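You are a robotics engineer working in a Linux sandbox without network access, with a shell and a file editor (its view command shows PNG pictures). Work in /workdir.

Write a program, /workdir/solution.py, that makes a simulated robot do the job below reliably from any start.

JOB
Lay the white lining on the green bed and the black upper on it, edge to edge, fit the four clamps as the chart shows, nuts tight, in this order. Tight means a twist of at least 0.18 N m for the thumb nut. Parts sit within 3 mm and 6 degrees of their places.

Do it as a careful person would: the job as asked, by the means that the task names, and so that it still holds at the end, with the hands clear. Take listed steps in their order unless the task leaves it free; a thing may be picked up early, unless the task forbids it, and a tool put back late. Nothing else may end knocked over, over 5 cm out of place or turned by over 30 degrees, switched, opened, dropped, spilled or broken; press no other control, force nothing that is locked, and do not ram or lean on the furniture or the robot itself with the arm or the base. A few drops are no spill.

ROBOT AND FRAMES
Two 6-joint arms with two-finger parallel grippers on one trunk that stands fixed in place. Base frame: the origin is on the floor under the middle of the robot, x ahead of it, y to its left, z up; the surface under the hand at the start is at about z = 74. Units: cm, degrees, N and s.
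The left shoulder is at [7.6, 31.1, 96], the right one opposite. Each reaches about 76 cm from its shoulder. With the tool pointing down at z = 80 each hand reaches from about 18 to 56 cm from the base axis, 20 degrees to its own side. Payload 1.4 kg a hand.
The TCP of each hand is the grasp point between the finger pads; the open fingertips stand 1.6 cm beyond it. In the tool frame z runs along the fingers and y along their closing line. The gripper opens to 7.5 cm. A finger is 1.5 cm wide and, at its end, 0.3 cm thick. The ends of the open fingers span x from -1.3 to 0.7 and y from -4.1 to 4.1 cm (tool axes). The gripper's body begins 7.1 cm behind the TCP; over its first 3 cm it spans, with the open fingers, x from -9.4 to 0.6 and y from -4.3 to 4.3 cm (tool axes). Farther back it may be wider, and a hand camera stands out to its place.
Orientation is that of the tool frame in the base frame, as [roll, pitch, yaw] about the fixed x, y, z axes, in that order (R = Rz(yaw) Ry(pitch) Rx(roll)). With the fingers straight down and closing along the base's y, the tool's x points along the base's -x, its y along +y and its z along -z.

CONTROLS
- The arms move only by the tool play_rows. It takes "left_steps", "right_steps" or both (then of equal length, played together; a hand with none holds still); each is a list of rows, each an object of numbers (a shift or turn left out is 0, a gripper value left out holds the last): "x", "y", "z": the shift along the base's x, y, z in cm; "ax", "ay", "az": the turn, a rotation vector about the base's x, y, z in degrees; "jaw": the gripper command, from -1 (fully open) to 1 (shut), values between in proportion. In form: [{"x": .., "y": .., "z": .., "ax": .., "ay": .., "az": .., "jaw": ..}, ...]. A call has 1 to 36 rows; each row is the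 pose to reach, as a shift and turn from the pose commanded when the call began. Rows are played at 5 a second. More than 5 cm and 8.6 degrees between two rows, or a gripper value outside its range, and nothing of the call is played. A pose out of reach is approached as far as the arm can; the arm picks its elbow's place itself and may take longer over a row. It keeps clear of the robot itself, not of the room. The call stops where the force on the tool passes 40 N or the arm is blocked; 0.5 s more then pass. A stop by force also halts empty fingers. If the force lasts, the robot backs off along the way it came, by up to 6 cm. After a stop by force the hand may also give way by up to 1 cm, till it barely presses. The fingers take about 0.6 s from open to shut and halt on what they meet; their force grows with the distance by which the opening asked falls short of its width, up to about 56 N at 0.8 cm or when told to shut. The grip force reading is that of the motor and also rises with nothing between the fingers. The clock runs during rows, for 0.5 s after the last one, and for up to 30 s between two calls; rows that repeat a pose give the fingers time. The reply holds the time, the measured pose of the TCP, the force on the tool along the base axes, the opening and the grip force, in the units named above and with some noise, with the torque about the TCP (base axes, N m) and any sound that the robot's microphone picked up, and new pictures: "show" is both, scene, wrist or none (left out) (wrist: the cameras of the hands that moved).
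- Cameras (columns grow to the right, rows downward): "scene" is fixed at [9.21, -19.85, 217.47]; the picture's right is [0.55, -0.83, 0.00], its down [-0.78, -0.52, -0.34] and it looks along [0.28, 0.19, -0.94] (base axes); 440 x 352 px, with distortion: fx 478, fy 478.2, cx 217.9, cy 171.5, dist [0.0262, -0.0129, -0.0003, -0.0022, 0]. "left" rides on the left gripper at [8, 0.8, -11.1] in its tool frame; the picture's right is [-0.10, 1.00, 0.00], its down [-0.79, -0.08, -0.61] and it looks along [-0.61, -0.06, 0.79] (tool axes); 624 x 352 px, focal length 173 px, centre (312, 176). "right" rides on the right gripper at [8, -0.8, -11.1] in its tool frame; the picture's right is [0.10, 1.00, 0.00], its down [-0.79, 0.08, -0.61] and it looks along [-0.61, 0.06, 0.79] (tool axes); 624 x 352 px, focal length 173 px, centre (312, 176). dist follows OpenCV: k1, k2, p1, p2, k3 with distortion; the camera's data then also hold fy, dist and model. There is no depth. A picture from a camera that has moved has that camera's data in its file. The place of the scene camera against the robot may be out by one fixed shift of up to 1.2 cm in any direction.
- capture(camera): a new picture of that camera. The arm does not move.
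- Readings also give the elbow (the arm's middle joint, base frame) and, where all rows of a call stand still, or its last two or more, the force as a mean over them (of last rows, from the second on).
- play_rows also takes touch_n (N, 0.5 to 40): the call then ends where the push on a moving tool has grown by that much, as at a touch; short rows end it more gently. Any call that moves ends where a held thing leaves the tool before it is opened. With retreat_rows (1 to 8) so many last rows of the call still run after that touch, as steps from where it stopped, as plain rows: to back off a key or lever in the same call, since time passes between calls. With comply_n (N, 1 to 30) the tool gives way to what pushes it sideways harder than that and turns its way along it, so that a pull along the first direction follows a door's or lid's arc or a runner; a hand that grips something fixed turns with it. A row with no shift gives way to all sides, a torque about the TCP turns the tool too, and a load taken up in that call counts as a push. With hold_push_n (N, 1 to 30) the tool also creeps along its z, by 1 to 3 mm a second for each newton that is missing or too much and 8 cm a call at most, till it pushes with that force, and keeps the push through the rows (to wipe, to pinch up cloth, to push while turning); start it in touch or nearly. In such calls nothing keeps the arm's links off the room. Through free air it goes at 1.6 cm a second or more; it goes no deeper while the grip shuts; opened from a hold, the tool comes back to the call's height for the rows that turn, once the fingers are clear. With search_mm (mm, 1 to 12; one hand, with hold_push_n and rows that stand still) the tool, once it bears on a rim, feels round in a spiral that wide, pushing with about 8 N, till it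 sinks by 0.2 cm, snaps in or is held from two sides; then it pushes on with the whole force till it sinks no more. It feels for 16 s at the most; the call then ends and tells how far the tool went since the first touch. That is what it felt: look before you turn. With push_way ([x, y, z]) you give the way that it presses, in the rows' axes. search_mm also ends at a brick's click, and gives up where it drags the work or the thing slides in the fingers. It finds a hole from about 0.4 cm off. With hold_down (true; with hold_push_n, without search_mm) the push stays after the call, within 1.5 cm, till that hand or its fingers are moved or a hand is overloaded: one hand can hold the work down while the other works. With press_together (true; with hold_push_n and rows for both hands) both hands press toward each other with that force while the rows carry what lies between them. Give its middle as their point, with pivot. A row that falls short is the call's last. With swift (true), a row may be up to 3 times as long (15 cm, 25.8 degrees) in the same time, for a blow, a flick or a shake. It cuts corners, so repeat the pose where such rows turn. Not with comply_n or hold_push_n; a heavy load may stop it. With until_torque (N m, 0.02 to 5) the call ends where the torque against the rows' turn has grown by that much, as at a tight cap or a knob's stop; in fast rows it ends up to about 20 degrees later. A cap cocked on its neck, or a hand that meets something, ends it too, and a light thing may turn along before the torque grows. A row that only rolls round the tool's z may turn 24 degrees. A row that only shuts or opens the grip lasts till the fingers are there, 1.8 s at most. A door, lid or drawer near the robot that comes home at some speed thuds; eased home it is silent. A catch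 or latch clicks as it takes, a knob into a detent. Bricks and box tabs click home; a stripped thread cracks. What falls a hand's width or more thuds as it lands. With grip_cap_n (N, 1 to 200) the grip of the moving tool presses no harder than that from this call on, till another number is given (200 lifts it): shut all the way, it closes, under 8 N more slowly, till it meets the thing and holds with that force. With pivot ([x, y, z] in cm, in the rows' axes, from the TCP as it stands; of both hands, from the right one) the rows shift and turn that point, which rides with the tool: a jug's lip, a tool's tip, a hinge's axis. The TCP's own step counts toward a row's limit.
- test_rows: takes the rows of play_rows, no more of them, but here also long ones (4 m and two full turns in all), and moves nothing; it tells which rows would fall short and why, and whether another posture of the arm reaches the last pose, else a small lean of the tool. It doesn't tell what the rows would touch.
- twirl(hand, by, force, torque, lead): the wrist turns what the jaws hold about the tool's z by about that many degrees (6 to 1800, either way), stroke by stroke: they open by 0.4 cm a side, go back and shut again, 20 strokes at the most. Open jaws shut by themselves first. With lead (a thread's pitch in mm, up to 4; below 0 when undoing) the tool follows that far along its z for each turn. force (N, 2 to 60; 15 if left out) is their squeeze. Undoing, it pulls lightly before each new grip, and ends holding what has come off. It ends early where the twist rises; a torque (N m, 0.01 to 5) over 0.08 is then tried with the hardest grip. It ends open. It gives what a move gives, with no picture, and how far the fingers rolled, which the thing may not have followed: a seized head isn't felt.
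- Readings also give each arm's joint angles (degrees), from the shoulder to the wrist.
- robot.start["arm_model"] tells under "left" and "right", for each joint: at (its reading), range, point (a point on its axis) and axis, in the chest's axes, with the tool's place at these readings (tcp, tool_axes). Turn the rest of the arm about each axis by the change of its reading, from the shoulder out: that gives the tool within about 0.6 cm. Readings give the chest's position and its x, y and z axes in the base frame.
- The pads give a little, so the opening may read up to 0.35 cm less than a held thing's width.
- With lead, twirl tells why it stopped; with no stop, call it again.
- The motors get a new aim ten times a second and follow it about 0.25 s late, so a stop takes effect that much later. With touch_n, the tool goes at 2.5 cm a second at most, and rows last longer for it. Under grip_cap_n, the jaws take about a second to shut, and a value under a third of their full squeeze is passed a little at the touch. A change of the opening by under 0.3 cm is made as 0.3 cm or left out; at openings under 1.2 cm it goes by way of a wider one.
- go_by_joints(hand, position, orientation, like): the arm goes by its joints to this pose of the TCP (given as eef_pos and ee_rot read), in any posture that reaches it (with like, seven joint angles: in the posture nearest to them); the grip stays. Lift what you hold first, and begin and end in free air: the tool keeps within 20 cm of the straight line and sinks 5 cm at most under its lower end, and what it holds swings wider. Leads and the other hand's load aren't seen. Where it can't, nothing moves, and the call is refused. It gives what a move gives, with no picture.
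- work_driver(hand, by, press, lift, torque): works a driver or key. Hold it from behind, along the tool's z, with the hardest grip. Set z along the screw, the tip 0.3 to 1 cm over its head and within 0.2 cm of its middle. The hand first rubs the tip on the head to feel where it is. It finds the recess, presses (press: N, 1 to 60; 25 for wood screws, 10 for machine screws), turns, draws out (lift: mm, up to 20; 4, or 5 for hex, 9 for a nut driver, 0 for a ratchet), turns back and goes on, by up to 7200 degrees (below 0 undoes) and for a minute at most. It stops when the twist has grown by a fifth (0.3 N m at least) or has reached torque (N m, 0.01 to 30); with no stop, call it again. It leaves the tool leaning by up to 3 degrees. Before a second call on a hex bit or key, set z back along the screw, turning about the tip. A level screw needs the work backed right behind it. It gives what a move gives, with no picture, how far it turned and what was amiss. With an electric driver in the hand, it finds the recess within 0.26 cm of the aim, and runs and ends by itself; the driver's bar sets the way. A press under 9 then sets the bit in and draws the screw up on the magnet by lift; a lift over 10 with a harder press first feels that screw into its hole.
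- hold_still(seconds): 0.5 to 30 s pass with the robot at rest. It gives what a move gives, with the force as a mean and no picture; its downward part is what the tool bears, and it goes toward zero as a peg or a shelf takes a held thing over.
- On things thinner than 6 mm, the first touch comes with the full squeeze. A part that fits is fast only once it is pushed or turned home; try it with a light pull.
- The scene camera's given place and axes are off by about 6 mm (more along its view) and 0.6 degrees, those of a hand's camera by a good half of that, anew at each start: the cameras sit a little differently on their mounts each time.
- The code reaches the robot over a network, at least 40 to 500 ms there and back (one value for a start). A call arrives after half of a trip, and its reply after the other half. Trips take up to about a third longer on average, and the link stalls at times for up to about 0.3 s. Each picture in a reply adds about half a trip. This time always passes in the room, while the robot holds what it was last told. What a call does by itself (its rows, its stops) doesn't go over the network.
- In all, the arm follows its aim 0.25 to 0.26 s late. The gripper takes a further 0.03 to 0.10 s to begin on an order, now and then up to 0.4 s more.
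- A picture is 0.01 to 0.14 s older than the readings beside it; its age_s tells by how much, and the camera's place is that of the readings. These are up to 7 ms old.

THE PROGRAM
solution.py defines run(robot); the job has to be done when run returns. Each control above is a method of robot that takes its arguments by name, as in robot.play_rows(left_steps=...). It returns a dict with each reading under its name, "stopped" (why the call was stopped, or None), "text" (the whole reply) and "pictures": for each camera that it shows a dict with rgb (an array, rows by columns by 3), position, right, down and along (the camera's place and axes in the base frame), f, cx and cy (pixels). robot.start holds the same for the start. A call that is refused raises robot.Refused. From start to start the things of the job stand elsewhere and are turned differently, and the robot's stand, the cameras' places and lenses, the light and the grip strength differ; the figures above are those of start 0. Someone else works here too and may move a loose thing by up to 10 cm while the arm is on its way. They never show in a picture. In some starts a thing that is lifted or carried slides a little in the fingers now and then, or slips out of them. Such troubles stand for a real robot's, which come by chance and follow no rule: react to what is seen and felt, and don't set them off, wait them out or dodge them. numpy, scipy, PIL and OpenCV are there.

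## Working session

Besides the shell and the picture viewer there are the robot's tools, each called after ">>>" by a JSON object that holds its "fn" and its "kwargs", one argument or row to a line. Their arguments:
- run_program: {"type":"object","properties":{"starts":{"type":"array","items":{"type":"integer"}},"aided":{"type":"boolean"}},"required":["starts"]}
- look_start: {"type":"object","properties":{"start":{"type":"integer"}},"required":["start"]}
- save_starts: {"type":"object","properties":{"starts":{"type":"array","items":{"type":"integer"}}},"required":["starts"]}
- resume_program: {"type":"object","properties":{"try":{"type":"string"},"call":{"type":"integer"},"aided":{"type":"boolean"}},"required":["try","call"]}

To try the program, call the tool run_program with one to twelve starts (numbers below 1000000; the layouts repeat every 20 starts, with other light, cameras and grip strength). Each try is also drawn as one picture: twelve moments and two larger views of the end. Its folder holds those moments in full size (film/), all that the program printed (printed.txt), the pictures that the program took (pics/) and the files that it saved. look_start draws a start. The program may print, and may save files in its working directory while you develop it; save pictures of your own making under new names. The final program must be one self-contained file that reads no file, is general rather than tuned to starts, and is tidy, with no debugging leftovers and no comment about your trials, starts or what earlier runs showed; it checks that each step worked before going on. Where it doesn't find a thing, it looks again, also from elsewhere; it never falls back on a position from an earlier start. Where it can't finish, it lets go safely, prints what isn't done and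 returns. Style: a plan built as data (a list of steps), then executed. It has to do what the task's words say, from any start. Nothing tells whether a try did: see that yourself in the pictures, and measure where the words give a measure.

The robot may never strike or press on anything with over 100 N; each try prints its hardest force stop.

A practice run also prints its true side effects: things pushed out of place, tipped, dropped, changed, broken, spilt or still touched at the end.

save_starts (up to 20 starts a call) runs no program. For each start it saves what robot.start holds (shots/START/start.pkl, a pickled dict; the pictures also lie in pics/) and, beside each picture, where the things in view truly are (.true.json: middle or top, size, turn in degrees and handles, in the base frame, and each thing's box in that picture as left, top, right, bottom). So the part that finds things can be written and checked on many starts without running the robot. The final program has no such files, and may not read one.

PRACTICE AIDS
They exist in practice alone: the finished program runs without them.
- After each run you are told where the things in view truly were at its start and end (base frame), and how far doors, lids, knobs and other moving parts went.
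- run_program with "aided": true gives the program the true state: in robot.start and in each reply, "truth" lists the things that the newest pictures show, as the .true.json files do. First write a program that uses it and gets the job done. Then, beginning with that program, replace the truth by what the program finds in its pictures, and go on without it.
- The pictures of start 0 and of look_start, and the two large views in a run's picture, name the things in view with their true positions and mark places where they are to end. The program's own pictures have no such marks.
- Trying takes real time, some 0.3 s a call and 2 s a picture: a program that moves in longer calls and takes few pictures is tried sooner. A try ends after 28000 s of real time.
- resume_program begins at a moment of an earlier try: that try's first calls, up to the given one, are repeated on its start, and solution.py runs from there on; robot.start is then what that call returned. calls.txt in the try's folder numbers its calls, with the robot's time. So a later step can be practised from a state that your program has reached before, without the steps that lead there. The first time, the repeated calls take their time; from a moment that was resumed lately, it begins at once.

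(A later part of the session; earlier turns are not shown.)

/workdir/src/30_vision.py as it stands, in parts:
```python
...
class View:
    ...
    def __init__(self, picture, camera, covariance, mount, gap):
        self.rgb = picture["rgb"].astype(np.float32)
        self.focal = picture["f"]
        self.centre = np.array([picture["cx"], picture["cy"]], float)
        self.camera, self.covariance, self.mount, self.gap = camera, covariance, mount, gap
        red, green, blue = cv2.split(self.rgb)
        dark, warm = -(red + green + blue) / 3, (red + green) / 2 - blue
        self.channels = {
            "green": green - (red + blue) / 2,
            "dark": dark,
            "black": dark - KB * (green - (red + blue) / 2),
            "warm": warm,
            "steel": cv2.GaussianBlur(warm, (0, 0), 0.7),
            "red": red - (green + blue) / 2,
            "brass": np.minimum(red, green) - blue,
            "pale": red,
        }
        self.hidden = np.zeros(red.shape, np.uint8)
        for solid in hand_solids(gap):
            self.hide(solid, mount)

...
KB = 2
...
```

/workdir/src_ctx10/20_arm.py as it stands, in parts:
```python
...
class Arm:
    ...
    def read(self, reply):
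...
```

```bash
cd /workdir && cat src/60_cloth.py && cat dev/t_insp.py
```

```text
# ---------------------------------------------------------------- the cloths

PINCH_GAP, RELEASE_GAP = 4.0, 5.0
PINCH_GRIP = 20
PINCHES, LAYS = 8, 10
SMOOTHING_PUSH, SLIDING_PUSH = 3.5, 1.5
HEEL_X, THROAT_X = CLOTH[:, 0].max(), CLOTH[-1, 0]
BED_VIEWS = [(1, 1, 86, -15, 0), (2, 4, 88, -45, 0)]


def splayed(angle):
    """The cloth's outline with each wing turned outward about the throat, its middle kept."""
    x, y = (CLOTH - [THROAT_X, 0]).T
    return CLOTH + angle * np.column_stack([5.5 - np.abs(y), np.sign(y) * x])


def fit_cloth(view, cloth, guesses, on_bed, from_x=-6):
    """The cloth's pose near one of these and the splay of its wings, from its edges behind from_x.

    Gives None for both if the edges aren't there.
    """
    check = green_beside(1) if on_bed and cloth is LINING else None

    def fitted(start, splay, reaches):
        outline = flat_outline(splayed(splay), 0.4, cloth.thickness,
                               lambda points: points[:, 0] > from_x)
        body = Body(start, outline, cloth.on_bed if on_bed else cloth.on_table,
                    flat_spread(3, 0.2), check=check)
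        fit(view, [body], reaches, move_camera=False)
        return body, splay

    def closest(fits):
        return max(fits, key=lambda result: result[0].closeness)

    best, _ = closest(fitted(guess @ pose(cloth.thickness * UP), 0.7 * DEG, (10, 7, 4, 3))
                      for guess in guesses)
    best, splay = closest(fitted(best.frame, splay, (8, 4, 3, 2.5))
                          for splay in np.arange(-3.2, 3.7, 0.4) * DEG)
    if best.closeness < max(20, 0 if check else 0.35 * best.in_view):
        return None, None
    return flat_pose(place_of(best.frame), guesses[0][2, 3]), splay


def bare_share(view, cloth, frame):
    """How much of a band inside the toe's edge shows what lies below, as a tuck lets it."""
    points, tangents = along_edges(CLOTH, 0.4)
    band = points + tangents[:, ::-1] * [-1, 1]
    pixels, _ = view.project(apply(frame, at_height(band, cloth.thickness)))
    shown = view.shows(pixels)
    green, pale = (view.sample(image, pixels[shown, None])
                   for image in (view.tint("green"), 12 + view.channels["pale"]))
    bare = ((green > 0.17) | (pale > 2 * np.median(pale)))[band[shown, 0] < -2]
    return bare.sum() / max(len(bare), 1)


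def round_about(frame):
    return [shifted(frame, [*shift, 0]) for shift in [(0, 0), *circle(1.5, 6)]]


def turned_about(frame, x, yaw):
    """The frame turned about this point on its own x axis."""
    return frame @ flat_pose([x, 0, yaw], 0) @ pose([-x, 0, 0])


def cloth_miss(frame, goal):
    """How far the cloth's outline lies from where it would at the goal, at the most."""
    outline = at_height(CLOTH, 0)
    return np.linalg.norm((apply(frame, outline) - apply(goal, outline))[:, :2], axis=1).max()


def lies_at(frame, goal, within):
    """Whether the cloth's middle is this near its goal, and no edge is much farther off."""
    return (np.hypot(*difference(goal, frame)[:2]) < within
            and cloth_miss(frame, goal) < within + 0.25)


class Layer:
    """Lays a cloth on the bed. Pinched across the toe it hangs flat, and goes down heel first."""

    def __init__(self, bench, cloth):
        self.bench, self.rig, self.cloth = bench, bench.rig, cloth
        self.goal = bench.pallet @ pose(UP * (BED_Z + LINING.thickness * len(bench.laid)))
        self.frame = self.rest = None
        self.arm = self.yaw = self.pinch_x = self.pinch_y = None
        self.offset = self.way_back = self.drawn = None

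    def hand(self, frame, x, z, tilt=0.0, y=0.0):
        """The tool with its fingertips over this point of a cloth, swung toward the heel."""
        tips = nudged(tool_pose([x, y, z], self.yaw), [0, 0, 0, 0, -tilt * DEG, 0])
        return frame @ tips @ inverse(FINGERTIPS)

    def skewed(self, frame):
        return turned_about(frame, self.pinch_x, np.sign(self.yaw) * self.cloth.skew)

    def seek(self, view, middle, reach):
        view.hide(apply(self.bench.pallet, prism(PLATE, TABLE_Z, BED_Z)))
        place = find_flat(view, view.tint(self.cloth.on_table), CLOTH, TABLE_Z, middle, reach)
        if place is not None:
            return fit_cloth(view, self.cloth, round_about(flat_pose(place, TABLE_Z)), False)[0]

    def find(self):
        """Finds the cloth on the table, and a free place on that side to put it back."""
        for lookout in LOOKOUTS:
            self.bench.travel_both({arm: stance(arm, *lookout) for arm in self.bench.arms},
                                   gap=FULL_GAP, show="wrist")
            for arm in self.bench.arms:
                frame = self.seek(self.bench.look(arm), [38, arm.sign * 30], 30)
                if frame is not None:
                    side = np.sign((inverse(self.bench.pallet) @ frame)[1, 3])
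                    self.rest = self.bench.pallet @ pose([-3.5, side * 30.5, TABLE_Z])
                    return frame
        raise Trouble("the %s isn't in sight" % self.cloth.name)

    def choose_pinch(self, frame):
        """Sets the arm, the way that it faces, and the pinch as near the toe as it reaches.

        If no pinch can take the cloth to the bed, one will do that takes it to a handier place.
        """
        self.pinch_y = 0
        arms = sorted(self.bench.arms, key=lambda arm: arm.radius(frame[:3, 3]))
        for goal, self.pinch_x, self.arm, way in itertools.product(
                (self.goal, self.rest), np.arange(-6, -3.9, 0.25), arms, (-1, 1)):
            self.yaw = way * self.arm.sign * 90 * DEG
            poses = np.array([self.hand(self.skewed(frame), self.pinch_x, z) for z in (0, 3)])
            self.way_back = self.arm.reaches(poses, PINCH_GAP).all() and self.stages(frame)
            if self.way_back and self.stages(goal):
                return self.arm, self.yaw
        raise Trouble("the %s is out of reach" % self.cloth.name)

    def hover(self, frame, **options):
        choice = self.choose_pinch(frame)
        self.bench.travel(self.arm, self.arm.eased(self.hand(frame, self.pinch_x + 2, 6)),
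                          gap=PINCH_GAP, **options)
        return choice

    def approach(self):
        """Brings a hand over the cloth's toe; gives the cloth's pose as it is seen from there."""
        frame = self.find()
        for _ in range(6):
            choice = self.hover(frame, show="wrist")
            view = self.bench.look(self.arm)
            seen, _ = fit_cloth(view, self.cloth, round_about(frame), False)
            if seen is None:
                seen = self.seek(view, frame[:2, 3], 14)
            elif cloth_miss(seen, frame) < 2 and self.choose_pinch(seen) == choice:
                return seen
            frame = self.find() if seen is None else seen
        raise Trouble("the %s doesn't keep its place" % self.cloth.name)

    @property
    def holds(self):
        return 0.15 < self.arm.gap < 0.6

    def pinch(self, frame, push):
        """Pinches up a fold across the toe, and peels the cloth off till it hangs."""
        arm, x, frame = self.arm, self.pinch_x, self.skewed(frame)
        self.offset = np.zeros(3)
        self.rig.go(arm, self.hand(frame, x, 3), self.hand(frame, x, 0.6), gap=PINCH_GAP)
        self.rig.stay(arm, hold=7, hold_push_n=push)
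        self.pinch_y = (inverse(frame) @ arm.tool @ FINGERTIPS)[1, 3]
        self.rig.stay(arm, hold=1, hold_push_n=push, gap=0, grip_cap_n=PINCH_GRIP)
        if self.holds:
            self.rig.go(arm, self.hand(frame, x, 2), self.hand(frame, x + 1, 4, 5), stride=1.5)
        if not self.holds:
            self.rig.relax(arm)
            self.let_go()
            return False
        self.rig.go(arm, self.hand(frame, x + 5, 10, 20), self.way_back[0])
        return self.holds

    @property
    def fold_x(self):
        return self.pinch_x + PINCH_GAP / 2

    def stages(self, frame):
        """The tool's poses that lay the cloth down at this frame; None if they are out of reach."""
        length, tools = HEEL_X - self.fold_x, []
        last_x, last_z = self.cloth.release
        for x, z, tilt in [(HEEL_X - 0.3, length + 2.5, 35), (HEEL_X - 0.3, length + 1.2, 35),
                           (HEEL_X - 0.3, length - 1, 35), (6, length - 4, 32),
                           (1.5, length - 6, 30), (self.fold_x + last_x, last_z, 25)]:
            choices = [self.hand(frame, x, z, less, self.pinch_y) for less in range(tilt, 0, -5)]
            choices += [self.arm.leaned(choices[0], lean * DEG) for lean in range(5, 31, 5)]
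            good = self.arm.reaches(np.array(choices), 0)
            if not good.any():
                return None
            tools.append(choices[good.argmax()])
        return tools

    def draw_down(self, goal):
        """Sets the heel of the hanging cloth down, and draws the rest out to lie at the goal.

        Allows for how it hangs off true, as far as the arm reaches. Gives the frame aimed at;
        None if the goal is out of reach, and then the cloth goes back to where it came from.
        """
        for share in (1, 0.5, 0):
            aim = goal @ flat_pose(share * self.offset, 0)
            self.drawn = self.stages(aim)
            if self.drawn:
                break
        else:
            aim, self.drawn = None, self.way_back
        self.rig.go(self.arm, *self.drawn[:2], hold=2)
        self.rig.trim(self.arm, self.drawn[1] @ FINGERTIPS, FINGERTIPS, within=0.12, tries=1,
                      hold=2)
        self.rig.go(self.arm, *self.drawn[2:], stride=1.2, show="wrist")
        return aim

    def take_up(self):
        self.rig.go(self.arm, *self.drawn[4::-1], stride=2.5)

    def let_go(self):
        self.rig.open_slowly(self.arm, RELEASE_GAP, 6)
        self.rig.stay(self.arm, hold=1)
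        self.rig.go(self.arm, shifted(self.arm.tool, 3 * UP), stride=1.0)

    def try_out(self, goal, leeway, share):
        """Draws the cloth down, and learns this share of how it hangs from where its wings lie.

        Gives the pose that they show; None if they lie awry by more than the leeway allows.
        """
        aim = self.draw_down(goal)
        if aim is None or not self.holds:
            return None
        on_bed = goal[2, 3] > PLATE_Z
        guesses = [turned_about(aim @ pose([x, 0, 0]), self.fold_x, yaw * DEG) for x in (0, 1.2)
                   for yaw in (range(-16, 17, 4) if on_bed else range(-40, 41, 4))]
        view = self.bench.look(self.arm, covered=on_bed)
        seen, splay = fit_cloth(view, self.cloth, guesses, on_bed, from_x=2.5)
        if seen is None:
            return None
        offset = place_of(inverse(seen) @ aim)
        self.offset += share * (offset - self.offset)
        fair = (abs(offset[2]) < leeway * self.cloth.allowed_twist
                and abs(splay - 0.7 * DEG) < leeway * 2 * DEG)
        return seen if fair else None

    def put_down(self, leeway):
        """Lays the hanging cloth and takes it up again till it comes down in its place."""
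        goal = self.goal
        for layer in self.bench.laid:
            goal = nudged(goal, 0.75 * difference(layer.frame, self.goal) * [1, 1, 0, 0, 0, 1])
        goal = goal @ flat_pose(np.sign([-1, -self.yaw, -self.yaw]) * self.cloth.spring, 0)
        for attempt in range(LAYS):
            seen = self.try_out(goal, leeway, 0.8 if attempt < 2 else 0.55)
            if seen is None:
                break
            if lies_at(seen, goal, self.cloth.allowed_miss + 0.02 * attempt):
                self.let_go()
                return True
            if attempt < LAYS - 1:
                self.take_up()
        self.put_back()
        for layer in self.bench.laid[:]:
            self.bench.laid.remove(layer)
            layer.settle(layer.inspect()[0])
        return False

    def put_back(self):
        if self.holds:
            self.take_up()
            self.draw_down(self.rest)
        self.let_go()

    def lay(self):
        """Takes the cloth from the table to the bed, once a pinch has it hanging fair."""
        for attempt in range(PINCHES):
            leeway = 1 + 0.3 * max(attempt - 3, 0)
            frame = self.approach()
            if not self.pinch(frame, self.cloth.pushes[attempt % len(self.cloth.pushes)]):
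                continue
            if self.try_out(frame, leeway, 0.9) is None:
                self.put_back()
                continue
            self.take_up()
            if self.put_down(1.5 * leeway):
                return
        raise Trouble("the %s can't be brought onto the bed" % self.cloth.name)

    def lay_anew(self, frame):
        """Takes the cloth up from the bed, so that its toe hangs free, and lays it again."""
        self.hover(frame)
        if self.pinch(frame, self.cloth.pushes[0]) and not self.put_down(1.5):
            self.lay()

    def inspect(self):
        """The pose of the cloth on the bed, seen from above, and how much its toe leaves bare."""
        self.arm = min(self.bench.arms,
                       key=lambda arm: arm.radius(self.goal[:3, 3]) - 3 * (arm is self.arm))
        for place in BED_VIEWS:
            tool = self.arm.eased(self.bench.pallet @ stance(self.arm, *place))
            self.bench.travel(self.arm, tool, gap=FULL_GAP, show="wrist")
            view = self.bench.look(self.arm, covered=True)
            frame, _ = fit_cloth(view, self.cloth, round_about(self.goal), True)
            if frame is not None:
                return frame, bare_share(view, self.cloth, frame)
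        raise Trouble("the %s doesn't lie flat on the bed" % self.cloth.name)

    def press(self, frame, x, gap, push):
        """Presses the fingertips on the laid cloth, one on each side of its middle line."""
        arm = self.arm
        for pitch in sorted(np.arange(-20, 41, 5) * DEG, key=abs):
            tool = frame @ tool_pose([x, 0, self.cloth.thickness], 0, pitch) @ inverse(FINGERTIPS)
            if arm.reaches(np.array([shifted(tool, z * UP) for z in (-2, 3)]), FULL_GAP).all():
                break
        self.bench.travel(arm, shifted(tool, 3 * UP), gap=gap)
        self.rig.go(arm, shifted(tool, 0.8 * UP))
        self.rig.trim(arm, tool, within=0.15, tries=2)
        self.rig.press(arm, tool, push)

    def lift_off(self):
        self.rig.relax(self.arm)
        tool = self.arm.tool
        self.rig.go(self.arm, shifted(tool, 0.6 * UP), shifted(tool, 3 * UP), stride=1.0)

    def smooth(self, frame):
        """Strokes out the ridge that the pinch leaves along the toe."""
        for x, gap, spread in self.cloth.strokes:
            self.press(frame, x, gap, SMOOTHING_PUSH)
            self.rig.open_slowly(self.arm, gap + spread, 4)
            self.lift_off()

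    def slide(self, frame, goal):
        """Slides the cloths on the bed under the fingertips, till the top one lies at the goal.

        A pressing hand's camera is out of true, so only the changes in its pictures count.
        """
        self.press(frame, 1, FULL_GAP, SLIDING_PUSH)
        seen, untrue = frame, None
        for _ in range(5):
            view = self.bench.look(self.arm, covered=True, pressing=True)
            seen, _ = fit_cloth(view, self.cloth, [seen], True)
            if seen is None:
                break
            untrue = seen @ inverse(frame) if untrue is None else untrue
            step = difference(untrue @ goal, seen)
            step *= np.abs(step) > [0.07, 0.07, 1, 1, 1, 0.9 * DEG]
            if not step.any():
                break
            tips = nudged(seen, 0.8 * step) @ inverse(seen) @ self.arm.tool @ FINGERTIPS
            self.rig.trim(self.arm, tips, FINGERTIPS, LEVEL_WRIST, within=0.06, tries=7)
        self.lift_off()

    def settle(self, frame):
        """Slides what lies on the bed till its layers are about their place; notes where."""
        below = {layer: inverse(frame) @ layer.frame for layer in self.bench.laid}
        goal = self.goal
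        for offset in below.values():
            goal = goal @ flat_pose(-place_of(offset) / 2, 0)
        for within in (0.11, 0.14, 0.17, 0.2, 0.22, 0.24):
            if lies_at(frame, goal, within):
                break
            self.slide(frame, goal)
            frame, _ = self.inspect()
        for layer, offset in below.items():
            layer.frame = frame @ offset
        self.frame = frame
        self.bench.laid.append(self)

    def run(self):
        self.lay()
        for tries_left in (2, 1, 0):
            self.smooth(self.inspect()[0])
            frame, bare = self.inspect()
            if bare < (0.1 if tries_left else 0.25):
                break
            if not tries_left:
                raise Trouble("the toe of the %s won't lie flat" % self.cloth.name)
            if not self.bench.laid:
                self.lay_anew(frame)
        self.settle(frame)
        for layer in self.bench.laid:
            if not lies_at(layer.frame, self.goal, 0.3):
                print("The %s may be more than 3 mm from its place." % layer.cloth.name)
exec(open('/workdir/dev/lib.py').read())
OWN=np.array([(9.3,-10.9),(9.3,10.9),(-8.8,4.8),(-8.8,-4.8)])
rows=pickle.load(open('/tmp/tuck.pkl','rb'))
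for KB in (0,1,1.5,2,3):
  E=[]
  for run,v,t in rows:
    if 'upper' not in t['name']: continue
    view=view_of(v)
    goal=v['pallet']@pose(UP*(BED_Z+0.2))
    c=np.array(t['centre'][:2])-v['P'][:2]-[1,0]
    o=np.array(t['own_corners'])[:,:2]-v['P'][:2];m=OWN.mean(0);s=(OWN-m).T@(o-o.mean(0));yaw=np.arctan2(s[0,1]-s[1,0],s[0,0]+s[1,1])
    fr,sp=fit_cloth(view,UPPER,round_about(goal),True)
    if fr is None: print('none');continue
    e=place_of(inverse(goal)@fr@pose([1,0,0]))-[1,0,0]-[*c,yaw];e[2]/=DEG
    E.append(np.r_[e,sp/DEG])
  a=np.array(E);print(KB,len(a),'mean',a.mean(0),'sd',a.std(0),'max',abs(a).max(0))
```

```bash
cd /workdir && python3 - <<'E'
p='src/30_vision.py';s=open(p).read()
s=s.replace('''        dark, warm = -(red + green + blue) / 3, (red + green) / 2 - blue
        self.channels = {
            "green": green - (red + blue) / 2,
            "dark": dark,
            "black": dark - KB * (green - (red + blue) / 2),
''','''        dark, warm = -(red + green + blue) / 3, (red + green) / 2 - blue
        greenness = green - (red + blue) / 2
        self.channels = {
            "green": greenness,
            "dark": dark,
            "black": dark - 3 * greenness,
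''').replace("KB = 2\n","")
open(p,'w').write(s)
E
cat src/10_geometry.py | sed -n 1,222p; cat src/90_plan.py
```

```text
"""Loads a stitching pallet: lining, upper, four finger clamps, four thumb nuts.

The arms read their own pose wrongly by degrees, so each arm is calibrated as it works, from
what its hand camera sees of the pallet and of its own fingers. Lengths are in cm and angles in
radians, except where a name says otherwise. A pose is a 4 x 4 matrix; a place is (x, y, yaw).
"""
import itertools
import re
import typing

import cv2
import numpy as np
from scipy import ndimage, spatial

DEG = np.pi / 180
UP = np.array([0.0, 0.0, 1.0])
SIDES = ("left", "right")


# ---------------------------------------------------------------- geometry

def turn(vector):
    return cv2.Rodrigues(np.asarray(vector, float))[0]


def turn_vector(rotation):
    return cv2.Rodrigues(np.ascontiguousarray(rotation))[0].ravel()


def pose(position, rotation=np.eye(3)):
    result = np.eye(4)
    result[:3, :3] = rotation
    result[:3, 3] = position
    return result


def inverse(frame):
    return pose(-frame[:3, :3].T @ frame[:3, 3], frame[:3, :3].T)


def apply(frame, points):
    return np.asarray(points, float) @ frame[:3, :3].T + frame[:3, 3]


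def nudged(frame, step):
    """The frame shifted by step[:3] and turned about its own origin by step[3:], in world axes."""
    return pose(frame[:3, 3] + step[:3], turn(step[3:]) @ frame[:3, :3])


def shifted(frame, shift):
    return pose(frame[:3, 3] + shift, frame[:3, :3])


def difference(goal, frame):
    """The step for which nudged(frame, step) is the goal."""
    return np.r_[goal[:3, 3] - frame[:3, 3], turn_vector(goal[:3, :3] @ frame[:3, :3].T)]


def flat_pose(place, z):
    return pose([place[0], place[1], z], turn([0, 0, place[2]]))


def place_of(frame):
    return np.array([frame[0, 3], frame[1, 3], np.arctan2(frame[1, 0], frame[0, 0])])


def tool_pose(position, yaw, pitch=0.0, roll=0.0):
    """Fingers down, the hand camera looking toward yaw; pitch swings the tips that way too."""
    rotation = turn([0, 0, yaw]) @ turn([0, -pitch, 0]) @ turn([roll, 0, 0])
    return pose(position, rotation @ np.diag([-1.0, 1.0, -1.0]))


def yaw_of(tool):
    return np.arctan2(-tool[0, 1], tool[1, 1])


def wrapped(angle):
    return (angle + np.pi) % (2 * np.pi) - np.pi


def unit(vectors):
    return vectors / np.maximum(np.linalg.norm(vectors, axis=-1, keepdims=True), 1e-9)


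def cross(a, b):
    return np.stack([a[..., 1] * b[..., 2] - a[..., 2] * b[..., 1],
                     a[..., 2] * b[..., 0] - a[..., 0] * b[..., 2],
                     a[..., 0] * b[..., 1] - a[..., 1] * b[..., 0]], -1)


def at_height(points, z):
    return np.column_stack([points, np.full(len(points), z)])


def mirrored(half):
    """A closed polygon, counterclockwise, from its half on the +y side given from -x on."""
    half = np.array(half, float)
    other = half * [1, -1]
    return np.vstack([other, half[::-1][half[::-1, 1] > 0]])


def circle(radius, count=24):
    angles = np.arange(count) * 2 * np.pi / count
    return radius * np.column_stack([np.cos(angles), np.sin(angles)])


def prism(polygon, low, high):
    return np.vstack([at_height(polygon, low), at_height(polygon, high)])


def along_edges(polygon, spacing, corner_gap=0.0):
    """Evenly spaced points on a closed polygon with their tangents, but none at sharp corners."""
    polygon = np.asarray(polygon, float)
    sides = np.roll(polygon, -1, 0) - polygon
    ends = np.r_[0, np.cumsum(np.linalg.norm(sides, axis=1))]
    count = max(int(ends[-1] / spacing), 4)
    runs = (np.arange(count) + 0.5) * ends[-1] / count
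    index = np.searchsorted(ends, runs) - 1
    tangents = unit(sides)
    points = polygon[index] + tangents[index] * (runs - ends[index])[:, None]
    keep = np.ones(count, bool)
    for corner in polygon[(tangents * np.roll(tangents, 1, 0)).sum(1) < 0.7]:
        keep &= np.linalg.norm(points - corner, axis=1) >= corner_gap
    return points[keep], tangents[index][keep]


def depth_inside(polygon, points):
    """Signed distance of each point from the polygon's outline, positive inside."""
    contour = np.asarray(polygon, np.float32)
    return np.array([cv2.pointPolygonTest(contour, (float(p[0]), float(p[1])), True)
                     for p in points])


# ---------------------------------------------------------------- shapes of the things

TABLE_Z = 74.0
PLATE_Z = TABLE_Z + 0.77
BED_Z = TABLE_Z + 1.1
STUD_TOP_Z = PLATE_Z + 2.3

# In the pallet's frame, x from the toe to the heel. A cloth in its place has the same frame.
PLATE = mirrored([(-12.12, 15.13), (11.77, 15.13)])
BED = mirrored([
    (-10.10, 0.00), (-10.06, 1.28), (-9.93, 2.54), (-9.62, 3.77), (-9.33, 4.33), (-9.02, 4.89),
    (-8.60, 5.37), (-8.16, 5.83), (-7.14, 6.59), (-6.02, 7.21), (-4.83, 7.69), (-3.60, 8.08),
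    (-1.75, 8.64), (0.13, 9.06), (2.64, 9.63), (5.78, 10.35), (9.54, 11.22), (10.02, 8.55),
    (10.48, 5.93), (10.71, 4.64), (10.74, 3.32)])
CLOTH = mirrored([
    (-9.87, 0.00), (-9.84, 1.25), (-9.72, 2.49), (-9.45, 3.71), (-9.19, 4.29), (-8.85, 4.82),
    (-8.44, 5.31), (-7.98, 5.74), (-6.95, 6.48), (-5.84, 7.08), (-4.66, 7.54), (-3.46, 7.91),
    (-1.66, 8.45), (0.17, 8.86), (2.61, 9.38), (5.65, 10.06), (9.31, 10.91), (9.65, 8.94),
    (10.05, 6.75), (10.36, 5.45), (10.50, 4.55), (10.45, 3.66), (10.22, 2.83), (9.86, 2.08),
    (9.37, 1.41), (8.70, 0.94), (7.95, 0.58), (7.12, 0.38), (6.24, 0.36), (4.93, 0.56),
    (3.65, 0.93), (2.37, 1.36), (1.48, 1.59), (1.00, 1.61), (0.53, 1.52), (0.11, 1.26),
    (-0.18, 0.88), (-0.36, 0.45), (-0.41, 0.00)])
# Each seat is the place of a clamp: its stud, and the way that its nose points.
SEATS = [(x, side * y, -side * yaw * DEG)
         for x, y, yaw in ((-8.75, 8.0, 52.2), (3.1, 11.3, 79.0)) for side in (1, -1)]
PIN_BEHIND_STUD = 2.2
BRACKETS = mirrored([(-1.2, 17.5), (1.6, 17.5)])

# One finger's silhouette as its camera sees it: x and z in the tool frame, y from the pad.
FINGER = np.array([(-4.656, 0.202, -3.255), (-0.580, -0.020, 1.370), (0.565, 0.056, 1.689),
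                   (0.703, 0.265, 1.543), (0.717, 0.736, -1.177), (0.735, 2.396, -5.205)])
TIP = 1.6
FINGERTIPS = pose([0.3, 0, TIP])
FULL_GAP = 7.5


def hand_points(gap):
    """Points all over the hand's outside, in the tool frame, closer together at the fingers."""
    finger = np.array([(0.7, 2.7, -5.4), (0.7, 0.75, -1.2), (0.7, 0.3, 1.65), (-0.6, 0.3, 1.5),
                       (-4.7, 1.3, -3.3), (-9.6, 2.7, -5.4)]) + [0, gap / 2, 0]
    edges = [np.linspace(*finger[k:k + 2], count) for k, count in enumerate((2, 4, 3, 7, 3))]
    body = [(-9.4, 4.6, -7), (0.6, 4.6, -7), (-9, 4.6, -12), (-12.5, 4, -15.5), (-12.5, 4, -22),
            (10.3, 1.8, -12.3), (8.8, 1.8, -10.8), (9.6, 0, -11.5), (5, 2, -9)]
    half = np.vstack(edges + [body])
    return np.vstack([half, half * [1, -1, 1]])


class Kind:
    """The shape of a clamp or a nut: convex solids on z = 0, round the hole for the stud."""

    def __init__(self, name, solids, holes, width, channel):
        self.name, self.solids, self.width, self.channel = name, solids, width, channel
        self.corners = np.vstack(solids)
        self.height = self.corners[:, 2].max()
        self.half_length = self.corners[:, 0].max()
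        self.holes = at_height(holes, self.height)


class Cloth(typing.NamedTuple):
    """A layer of the shoe, and how it is handled by a hand whose camera looks along +y."""
    name: str
    thickness: float
    on_table: str  # the colour channel that shows it there
    on_bed: str
    pushes: tuple  # N, tried in turn to pinch it up
    skew: float  # how far the closing fingers turn it
    allowed_twist: float  # hanging more askew than this, it wouldn't come down flat
    allowed_miss: float  # the lining can be slid into place later, the upper only with it
    release: tuple  # x from the fold and height at which the fingers let go
    spring: tuple  # x, y and yaw by which it then moves
    strokes: tuple  # for each stroke that smooths it: x, the fingers' gap and their spread


LINING = Cloth("lining", 0.2, "warm", "pale", pushes=(6, 5, 7), skew=6 * DEG,
               allowed_twist=10 * DEG, allowed_miss=0.6, release=(2.4, 6.3), spring=(0, 0, 0),
               strokes=((-4.5, 6.2, 1.3), (-6.5, 6.5, 1.0), (-8.3, 5.5, 1.0)))
UPPER = Cloth("upper", 0.3, "dark", "black", pushes=(9, 11, 10), skew=0,
              allowed_twist=7 * DEG, allowed_miss=0.1, release=(0.7, 3.5),
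              spring=(0.12, -0.14, 0.6 * DEG), strokes=((-7.5, 6.5, 1.0),))
CLAMP = Kind("clamp", [prism(mirrored([(-3.2, 1.1), (1.2, 1.1)]), 0, 1.6),
                       prism(mirrored([(-3.2, 1.1), (1.2, 1.1), (3.0, 0.68)]), 0.83, 1.6)],
             [(0, 0), (-PIN_BEHIND_STUD, 0)], 2.2, "red")
NUT = Kind("nut", [np.vstack([prism(circle(1.26), 0.12, 1.28), prism(circle(1.14), 0, 1.4)])],
           [(0, 0)], 2.5, "brass")
# The chart stands behind the pallet and leans back; its frame is at the middle of its foot.
CHART_HALF_WIDTH, CHART_DEPTH, CHART_LEAN = 21.0, 19.3, 30 * DEG
CHART_FACE = np.array([np.sin(CHART_LEAN), 0, np.cos(CHART_LEAN)])
CHART = np.array([point + [0, y, 0] for y in (-CHART_HALF_WIDTH, CHART_HALF_WIDTH)
                  for point in (np.zeros(3), 30.6 * CHART_FACE, np.array([CHART_DEPTH, 0, 0]))])


# ---------------------------------------------------------------- the plan

SEAT_NAMES = ("toe left", "toe right", "heel left", "heel right")
SEAT_ORDER = (2, 3, 0, 1)


def lay(bench, cloth):
    Layer(bench, cloth).run()


def fit_on_stud(bench, fitter, index):
    fitter(bench, index).run()


PLAN = [
    ("find the pallet", Bench.find_pallet),
    ("find the chart", Bench.find_chart),
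    *(("calibrate the %s arm" % side, Bench.calibrate, side) for side in SIDES),
    *(("lay the %s" % cloth.name, lay, cloth) for cloth in (LINING, UPPER)),
    ("find the clamps and nuts", Bench.search, 0),
    *(("fit the %s %s" % (SEAT_NAMES[index], fitter.kind.name), fit_on_stud, fitter, index)
      for fitter in (ClampFitter, NutFitter) for index in SEAT_ORDER),
    ("take the hands clear", Bench.stand_clear),
]


def run(robot):
    bench = Bench(Rig(robot))
    for number, (name, action, *arguments) in enumerate(PLAN):
        try:
            action(bench, *arguments)
        except (Trouble, robot.Refused) as trouble:
            print("Giving up, as %s." % trouble)
            print("Not done: %s." % "; ".join(step[0] for step in PLAN[number:]))
            bench.stand_clear()
            return
        print("Done: %s." % name)
```

```bash
cd /workdir && cat src/32_parts.py src/70_parts.py
```

```text
def solid_outline(solids, spacing=0.25):
    """The silhouette of convex solids that together make one thing."""
    def outline(eye):
        toward = unit(eye - solids[0].mean(0))
        first = unit(cross(np.array([0.31, 0.57, 0.02]), toward))
        plane = np.column_stack([first, cross(toward, first)])

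        def seen(points):
            return 100 * (points - eye) @ plane / ((eye - points) @ toward)[:, None]
        rims = [solid[cv2.convexHull(seen(solid).astype(np.float32), returnPoints=False)[:, 0]]
                for solid in solids]
        found = []
        for rim in rims:
            sides = np.roll(rim, -1, 0) - rim
            counts = np.maximum(np.linalg.norm(sides, axis=1) / spacing, 1).astype(int)
            shares = np.concatenate([(np.arange(count) + 0.5) / count for count in counts])
            sides = np.repeat(sides, counts, 0)
            points = np.repeat(rim, counts, 0) + sides * shares[:, None]
            free = np.ones(len(points), bool)
            for other in rims:
                if other is not rim:
                    free &= depth_inside(seen(other), seen(points)) < (-0.02 if found else 0.02)
            found.append(np.hstack([points, unit(sides)])[free])
        return np.hsplit(np.vstack(found), 2)
    return outline


def colour_mask(view, kind):
    red, green, blue = cv2.split(cv2.GaussianBlur(view.rgb, (0, 0), 0.7))
    if kind is CLAMP:
        return (red > 1.3 * green + 10) & (np.abs(green - blue) < 0.33 * (red - green))
    return (green > 1.3 * blue + 6) & (red > 1.03 * green) & (red < 1.7 * green)


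class Patch:
    """A window on the pixels of one colour, for comparing them with a part's silhouette."""

    def __init__(self, view, kind, mask, low, high):
        self.view, self.kind = view, kind
        self.low = np.maximum(low, 0).astype(int)
        window = np.s_[self.low[1]:int(max(high[1], 1)), self.low[0]:int(max(high[0], 1))]
        self.free = view.hidden[window] == 0
        self.mask = mask[window] & self.free

    def compare(self, frame):
        """How well a part in this pose fits, and the shift in pixels to the colour near it."""
        shape = np.zeros(self.mask.shape, np.uint8)
        for solid in self.kind.solids:
            pixels = self.view.project(apply(frame, solid))[0] - self.low
            cv2.fillConvexPoly(shape, cv2.convexHull(np.round(pixels * 16).astype(np.int32)), 1,
                               shift=4)
        whole = shape.sum()
        size = 2 * int(0.3 * np.sqrt(whole)) + 3
        near = self.mask & (cv2.dilate(shape, np.ones((size, size), np.uint8)) > 0)
        shape = (shape > 0) & self.free
        if not near.any() or shape.sum() < 0.3 * whole:
            return 0.0, np.zeros(2)
        shift = np.argwhere(near).mean(0) - np.argwhere(shape).mean(0)
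        return (near & shape).sum() / (near | shape).sum(), shift[::-1]

    def settle(self, frame):
        """Slides a standing part onto the colour near it."""
        for _ in range(3):
            middle = apply(frame, [0, 0, self.kind.height / 2])
            pixel = self.view.project(middle)[0] + self.compare(frame)[1]
            frame = shifted(frame, np.nan_to_num(self.view.on_plane(pixel, middle[2]) - middle))
        return self.compare(frame)[0], frame


def hole_darkness(view, kind, frame):
    """How much darker than the top round them the part's holes look, 0 to 1; None if unseen."""
    darkness = []
    for hole in kind.holes:
        middle, ring = (view.project(apply(frame, hole + at_height(circle(radius, 8), 0)))[0]
                        for radius in (0.12, 0.7))
        if view.shows(middle).all():
            inner, outer = (view.sample(view.rgb, pixels)[:, 0] for pixels in (middle, ring))
            darkness.append(1 - inner.min() / max(np.median(outer), 1))
    return min(darkness, default=None)


class Part:
    """A clamp or a nut, with how well its outline and its holes were seen."""

    def __init__(self, kind, frame, match=1.0, holes=1.0):
        self.kind, self.frame, self.match, self.holes = kind, frame, match, holes

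    @property
    def position(self):
        return self.frame[:3, 3]

    @property
    def score(self):
        return self.match + np.clip(self.holes or 0, 0, 0.4)

    @property
    def sure(self):
        return self.match > 0.7 and (self.holes or 0) > 0.2

    def is_at(self, position, within):
        return np.hypot(*(self.position - position)[:2]) < within

    def in_plain_sight(self, view):
        pixels, depth = view.project(apply(self.frame, self.kind.corners))
        return (view.shows(pixels).all() and depth.min() > 3
                and np.linalg.norm(self.position - view.camera[:3, 3]) < 30)


def fit_part(view, kind, frame, spread, reaches):
    """The part near this frame, as the picture shows it."""
    body = Body(frame, solid_outline(kind.solids), kind.channel, spread)
    fit(view, [body], reaches, move_camera=False)
    return Part(kind, body.frame, body.matched / max(body.in_view, 0.4 * len(body.points)),
                hole_darkness(view, kind, body.frame))


def find_parts(view, kind, floor):
    """The parts of this kind that stand upright in the picture; floor gives a place's height."""
    mask = colour_mask(view, kind)
    count, labels, boxes, middles = cv2.connectedComponentsWithStats(
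        (mask & (view.hidden == 0)).astype(np.uint8))
    parts = []
    for label in np.flatnonzero(boxes[1:, 4] > 25) + 1:
        middle = view.on_plane(middles[label], TABLE_Z + kind.height / 2)
        if not np.linalg.norm(middle - view.camera[:3, 3]) < 60:
            continue
        pixels = view.project(apply(pose(middle), kind.corners))[0]
        usual = cv2.contourArea(cv2.convexHull(pixels.astype(np.float32)))
        if not 0.3 * usual < boxes[label, 4] < 4 * usual:
            continue
        seeds = [middles[label]]
        if boxes[label, 4] > 1.3 * usual:
            sizes, ways = np.linalg.eigh(np.cov(np.argwhere(labels == label)[:, ::-1].T))
            seeds += [seeds[0] + side * np.sqrt(sizes[1]) * ways[:, 1] for side in (1, -1)]
        border = np.sqrt(usual)
        patch = Patch(view, kind, mask, boxes[label, :2] - border,
                      boxes[label, :2] + boxes[label, 2:4] + border)
        z = floor(middle)
        for seed in np.nan_to_num(view.on_plane(np.array(seeds), z + kind.height / 2)):
            yaws = np.arange(0, 180, 20) * DEG if kind is CLAMP else [0]
            overlap, frame = max((patch.settle(flat_pose([*seed[:2], yaw], z)) for yaw in yaws),
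                                 key=lambda found: found[0])
            if overlap > 0.5:
                turns = (0, np.pi) if kind is CLAMP else (0,)
                parts += [fit_part(view, kind, patch.settle(frame @ flat_pose([0, 0, angle], 0))[1],
                                   flat_spread(1.0, 0.3 * (kind is CLAMP)),
                                   (max(border // 7, 3), 3, 2, 2))
                          for angle in turns]
    best = []
    for part in sorted(parts, key=lambda part: -part.score):
        if part.match > 0.55 and all(
                np.linalg.norm(part.position - other.position) > 2.2 for other in best):
            best.append(part)
    return best


def find_chart(views, pallet):
    """The chart's frame, from its cream foot and sides against the table; None if unseen."""
    foot = [(np.array([0, y, 0]), CHART_FACE, np.array([-1, 0, 0])) for y in np.arange(-20, 21, 2)]
    sides = [(run * CHART_FACE + [0, side * CHART_HALF_WIDTH, 0], np.array([0, -side, 0]),
              np.array([0, side, 0])) for side in (1, -1) for run in np.arange(1, 7)]
    edge, inward, outward = map(np.array, zip(*foot, *sides))
    pairs = np.vstack([edge + 0.9 * inward, edge + 0.9 * outward])
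    grid = np.mgrid[12:36:0.5, -30:30:0.7].reshape(2, -1).T
    places = apply(pallet, at_height(grid, TABLE_Z))
    best = (0.35, None)
    for yaw in place_of(pallet)[2] + np.arange(-24, 25, 2) * DEG:
        points = places[:, None] + pairs @ turn([0, 0, yaw]).T
        contrast = 0
        for view in views:
            pixels, depth = view.project(points)
            warmth = np.where(view.shows(pixels) & (depth > 3),
                              view.sample(view.channels["steel"], pixels), np.nan)
            inner, outer = np.hsplit(warmth, 2)
            contrast += np.nan_to_num(np.clip((inner - outer) / 25, -1, 1)).mean(1) / len(views)
        if contrast.max() > best[0]:
            best = (contrast.max(), pose(places[contrast.argmax()], turn([0, 0, yaw])))
    return best[1]


# ---------------------------------------------------------------- ways to move a clamp or a nut

HOVER = 3.5
TURNS = np.array([flat_pose([0, 0, yaw], 0) for yaw in np.arange(0, 360, 15) * DEG])
# Where a part may be set down to be taken anew, in the pallet's frame.
REST_PLACES = [(x, side * y) for side in (1, -1)
               for x, y in ((-3.3, 12.2), (-6, 21.5), (5, 22), (-3, 29), (6, 31))]
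SHORTEST_STROKE, LONGEST_STROKE = 60 * DEG, 210 * DEG
RELAY_COST = 8.0
RAKED_RADIUS = 51.0


class Grasp:
    """The tool's pose in a part's frame, with the fingertips on the floor beside the part.

    With a skew, the hand comes in turned by that much and the part swings round as it shuts.
    Only an exact grasp is good for setting the part on its stud.
    """

    def __init__(self, width, yaw, pitch, x=0.0, skew=0, exact=False):
        tool = tool_pose([0, 0, 0], yaw * DEG, pitch * DEG) @ pose([0, 0, -0.85])
        tool = shifted(tool, -UP * (apply(tool, FINGER)[:, 2].min() + 0.07))
        self.tool, self.before = (flat_pose([x, 0, angle], 0) @ tool for angle in (0, skew * DEG))
        self.width, self.exact = width, exact
        self.gap = min(width + 2.3 + abs(skew) / 15, FULL_GAP)
        self.cost = (pitch / 28) ** 2 + (skew / 25) ** 2 + 2 * (width > 5)


PITCHES = (-20, -10, 0, 8, 15, 22, 30, 37, 44)
GRASPS = {
    NUT: [Grasp(NUT.width, 0, pitch, exact=0 <= pitch <= 15) for pitch in PITCHES],
    CLAMP: [Grasp(CLAMP.width, yaw, pitch, -0.8, skew, exact=pitch <= 30 and not skew)
            for yaw in (0, 180) for pitch in PITCHES for skew in (0, -15, 15, -30, 30)
            if pitch >= 30 or not skew]
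    + [Grasp(6.2, yaw, pitch, -0.1) for yaw in (-90, 90) for pitch in PITCHES if pitch < 30],
}


class Move:
    """A part, the arm and the grasp to take it with, and where it rests if not on its stud."""

    def __init__(self, cost, arm, part, frame, grasp, rest):
        self.cost, self.arm, self.part, self.frame = cost, arm, part, frame
        self.grasp, self.rest = grasp, rest


class Planner:
    """Weighs the ways to bring a part to a stud: at once, or set down and taken anew."""

    def __init__(self, bench, kind, index):
        self.bench, self.kind, self.index, self.grasps = bench, kind, index, GRASPS[kind]
        self.hands = np.array([hand_points(grasp.gap) for grasp in self.grasps])
        self.failures = {arm: np.zeros(len(self.grasps)) for arm in bench.arms}

    def note_failure(self, move):
        self.failures[move.arm][self.grasps.index(move.grasp)] += 1

    def costs(self, arm, frames, taking, part=None):
        """What each grasp costs on a part in each of the frames, to take it or to set it down."""
        tools = frames[:, None] @ [grasp.before if taking else grasp.tool for grasp in self.grasps]
        costs = np.maximum(arm.strain(tools), arm.strain(pose(HOVER * UP) @ tools))
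        rows, columns = np.nonzero(np.isfinite(costs))
        room = self.bench.clearance(tools[rows, columns], self.hands[columns], part,
                                    frames[rows, 2, 3])
        costs[rows, columns] += np.where(room > 0.5, 2 * np.maximum(1.5 - room, 0), np.inf)
        return costs + taking * (self.failures[arm] ** 2 + [grasp.cost for grasp in self.grasps])

    def allows(self, arm, grasp, frame, part):
        return np.isfinite(self.costs(arm, frame[None], True, part)[0, self.grasps.index(grasp)])

    def stroke(self, arm, tool):
        """The nut's yaws between which the arm can turn it, greater first, and the strain of it."""
        seat = self.bench.seat(self.index, STUD_TOP_Z)
        yaws = arm.bearing(seat[:3, 3]) + np.arange(110, -111, -5) * DEG
        tools = np.array([flat_pose([*seat[:2, 3], yaw], seat[2, 3]) for yaw in yaws]) @ tool
        strain = arm.strain(tools)
        good = (strain < 0.9) & arm.reaches(pose(2 * UP) @ tools) & arm.reaches(pose(-UP) @ tools)
        labels = ndimage.label(good)[0]
        run = good & (labels == np.bincount(labels, good).argmax())
        if run.sum() * 5 * DEG <= SHORTEST_STROKE:
            return 0, -SHORTEST_STROKE, np.inf
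        return yaws[run][0], max(yaws[run][-1], yaws[run][0] - LONGEST_STROKE), strain[run].mean()

    def seat_costs(self, arm):
        """What it costs with each grasp to set the part on its stud."""
        if self.kind is CLAMP:
            costs = 3 * self.costs(arm, self.bench.seat(self.index, PLATE_Z)[None], False)[0]
        else:
            first, last, strain = np.array([self.stroke(arm, grasp.tool)
                                            for grasp in self.grasps]).T
            costs = 12 * (LONGEST_STROKE / (first - last) - 1 + strain)
        return costs + [grasp.cost if grasp.exact else np.inf for grasp in self.grasps]

    def rests(self):
        """The frames in which a part can rest, and for each arm what each grasp costs there.

        That includes the cost of taking it on from there, by a second rest if need be.
        """
        places = apply(self.bench.pallet, at_height(REST_PLACES, 0))
        frames = np.array([pose([*place[:2], self.bench.floor(place)]) @ TURNS for place in places])
        frames = frames.reshape(-1, 4, 4)
        room = self.bench.clearance(frames, self.kind.corners, None, frames[:, 2, 3])
        crowding = np.where(room > 0.7, np.maximum(2 - room, 0), np.inf)[:, None]
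        arms = self.bench.arms
        taking = {arm: self.costs(arm, frames, True) for arm in arms}
        setting = {arm: self.costs(arm, frames, False) + crowding for arm in arms}
        ahead = seat = {arm: self.seat_costs(arm) for arm in arms}
        for _ in range(2):
            onward = np.min([(taking[arm] + ahead[arm]).min(1) for arm in arms], 0)
            if self.kind is NUT:
                onward = onward.reshape(len(places), -1).min(1).repeat(len(TURNS))
            costs = {arm: RELAY_COST + setting[arm] + onward[:, None] for arm in arms}
            ahead = {arm: np.minimum(seat[arm], costs[arm].min(0)) for arm in arms}
        return frames, costs

    def best_move(self):
        """The cheapest next move of any known part; None if there is none."""
        rests, rest_costs = self.rests()
        moves = []
        for arm in self.bench.arms:
            ahead = np.vstack([self.seat_costs(arm), rest_costs[arm]])
            for part in self.bench.loose:
                if part.kind is self.kind:
                    frames = part.frame @ (TURNS if self.kind is NUT else TURNS[:1])
                    costs = self.costs(arm, frames, True, part) + ahead.min(0)
                    turned, grasp = np.unravel_index(costs.argmin(), costs.shape)
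                    rest = ahead[:, grasp].argmin()
                    far = np.linalg.norm((part.position - self.bench.pallet[:3, 3])[:2]) / 30
                    moves.append(Move(costs.min() + far + 2 * (not part.sure), arm, part,
                                      frames[turned], self.grasps[grasp],
                                      rests[rest - 1] if rest else None))
        return min((move for move in moves if np.isfinite(move.cost)),
                   key=lambda move: move.cost, default=None)

    def raking(self, arm, part, rolls=np.arange(-105, 106, 15) * DEG):
        """The tool with its shut fingertips behind the part, or else on it, to draw it nearer.

        Also gives where it ends, and its roll; gives None if that can't be done.
        """
        middle = apply(part.frame, [-0.5 * (self.kind is CLAMP), 0, 0.9])
        outward, hand = arm.outward(middle), hand_points(0)
        along, across = np.abs(outward @ part.frame[:3, :2])
        edge = 1 / max(along / self.kind.half_length, 2 * across / self.kind.width)
        stroke = np.clip(arm.radius(middle) - RAKED_RADIUS, 5, 12) * outward
        choices = np.array([(roll, lean) for roll in rolls for lean in np.arange(0, 59, 2) * DEG])
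        for beyond in (edge + 1, edge + 0.3, 0.4):
            tools = np.array([arm.leaned(tool_pose(middle + beyond * outward,
                                                   arm.bearing(middle) + roll), lean)
                              for roll, lean in choices]) @ inverse(FINGERTIPS)
            ways = [pose(shift) @ tools
                    for shift in (0.4 * outward, HOVER * UP, -stroke / 2, -stroke)]
            room = np.min([arm.reaches(way, 0) * self.bench.clearance(
                way, hand[hand[:, 2] < -1.5], part) for way in ways], 0)
            if room.max() > 1:
                best = np.where(room > 1, np.minimum(room, 2) - 3 * choices[:, 1], -9).argmax()
                return tools[best], shifted(tools[best], -stroke), choices[best, 0]

    def best_rest(self, arm, grasp):
        rests, costs = self.rests()
        costs = costs[arm][:, self.grasps.index(grasp)]
        if not np.isfinite(costs.min()):
            raise Trouble("there is no room to set the %s down" % self.kind.name)
        return rests[costs.argmin()]
```

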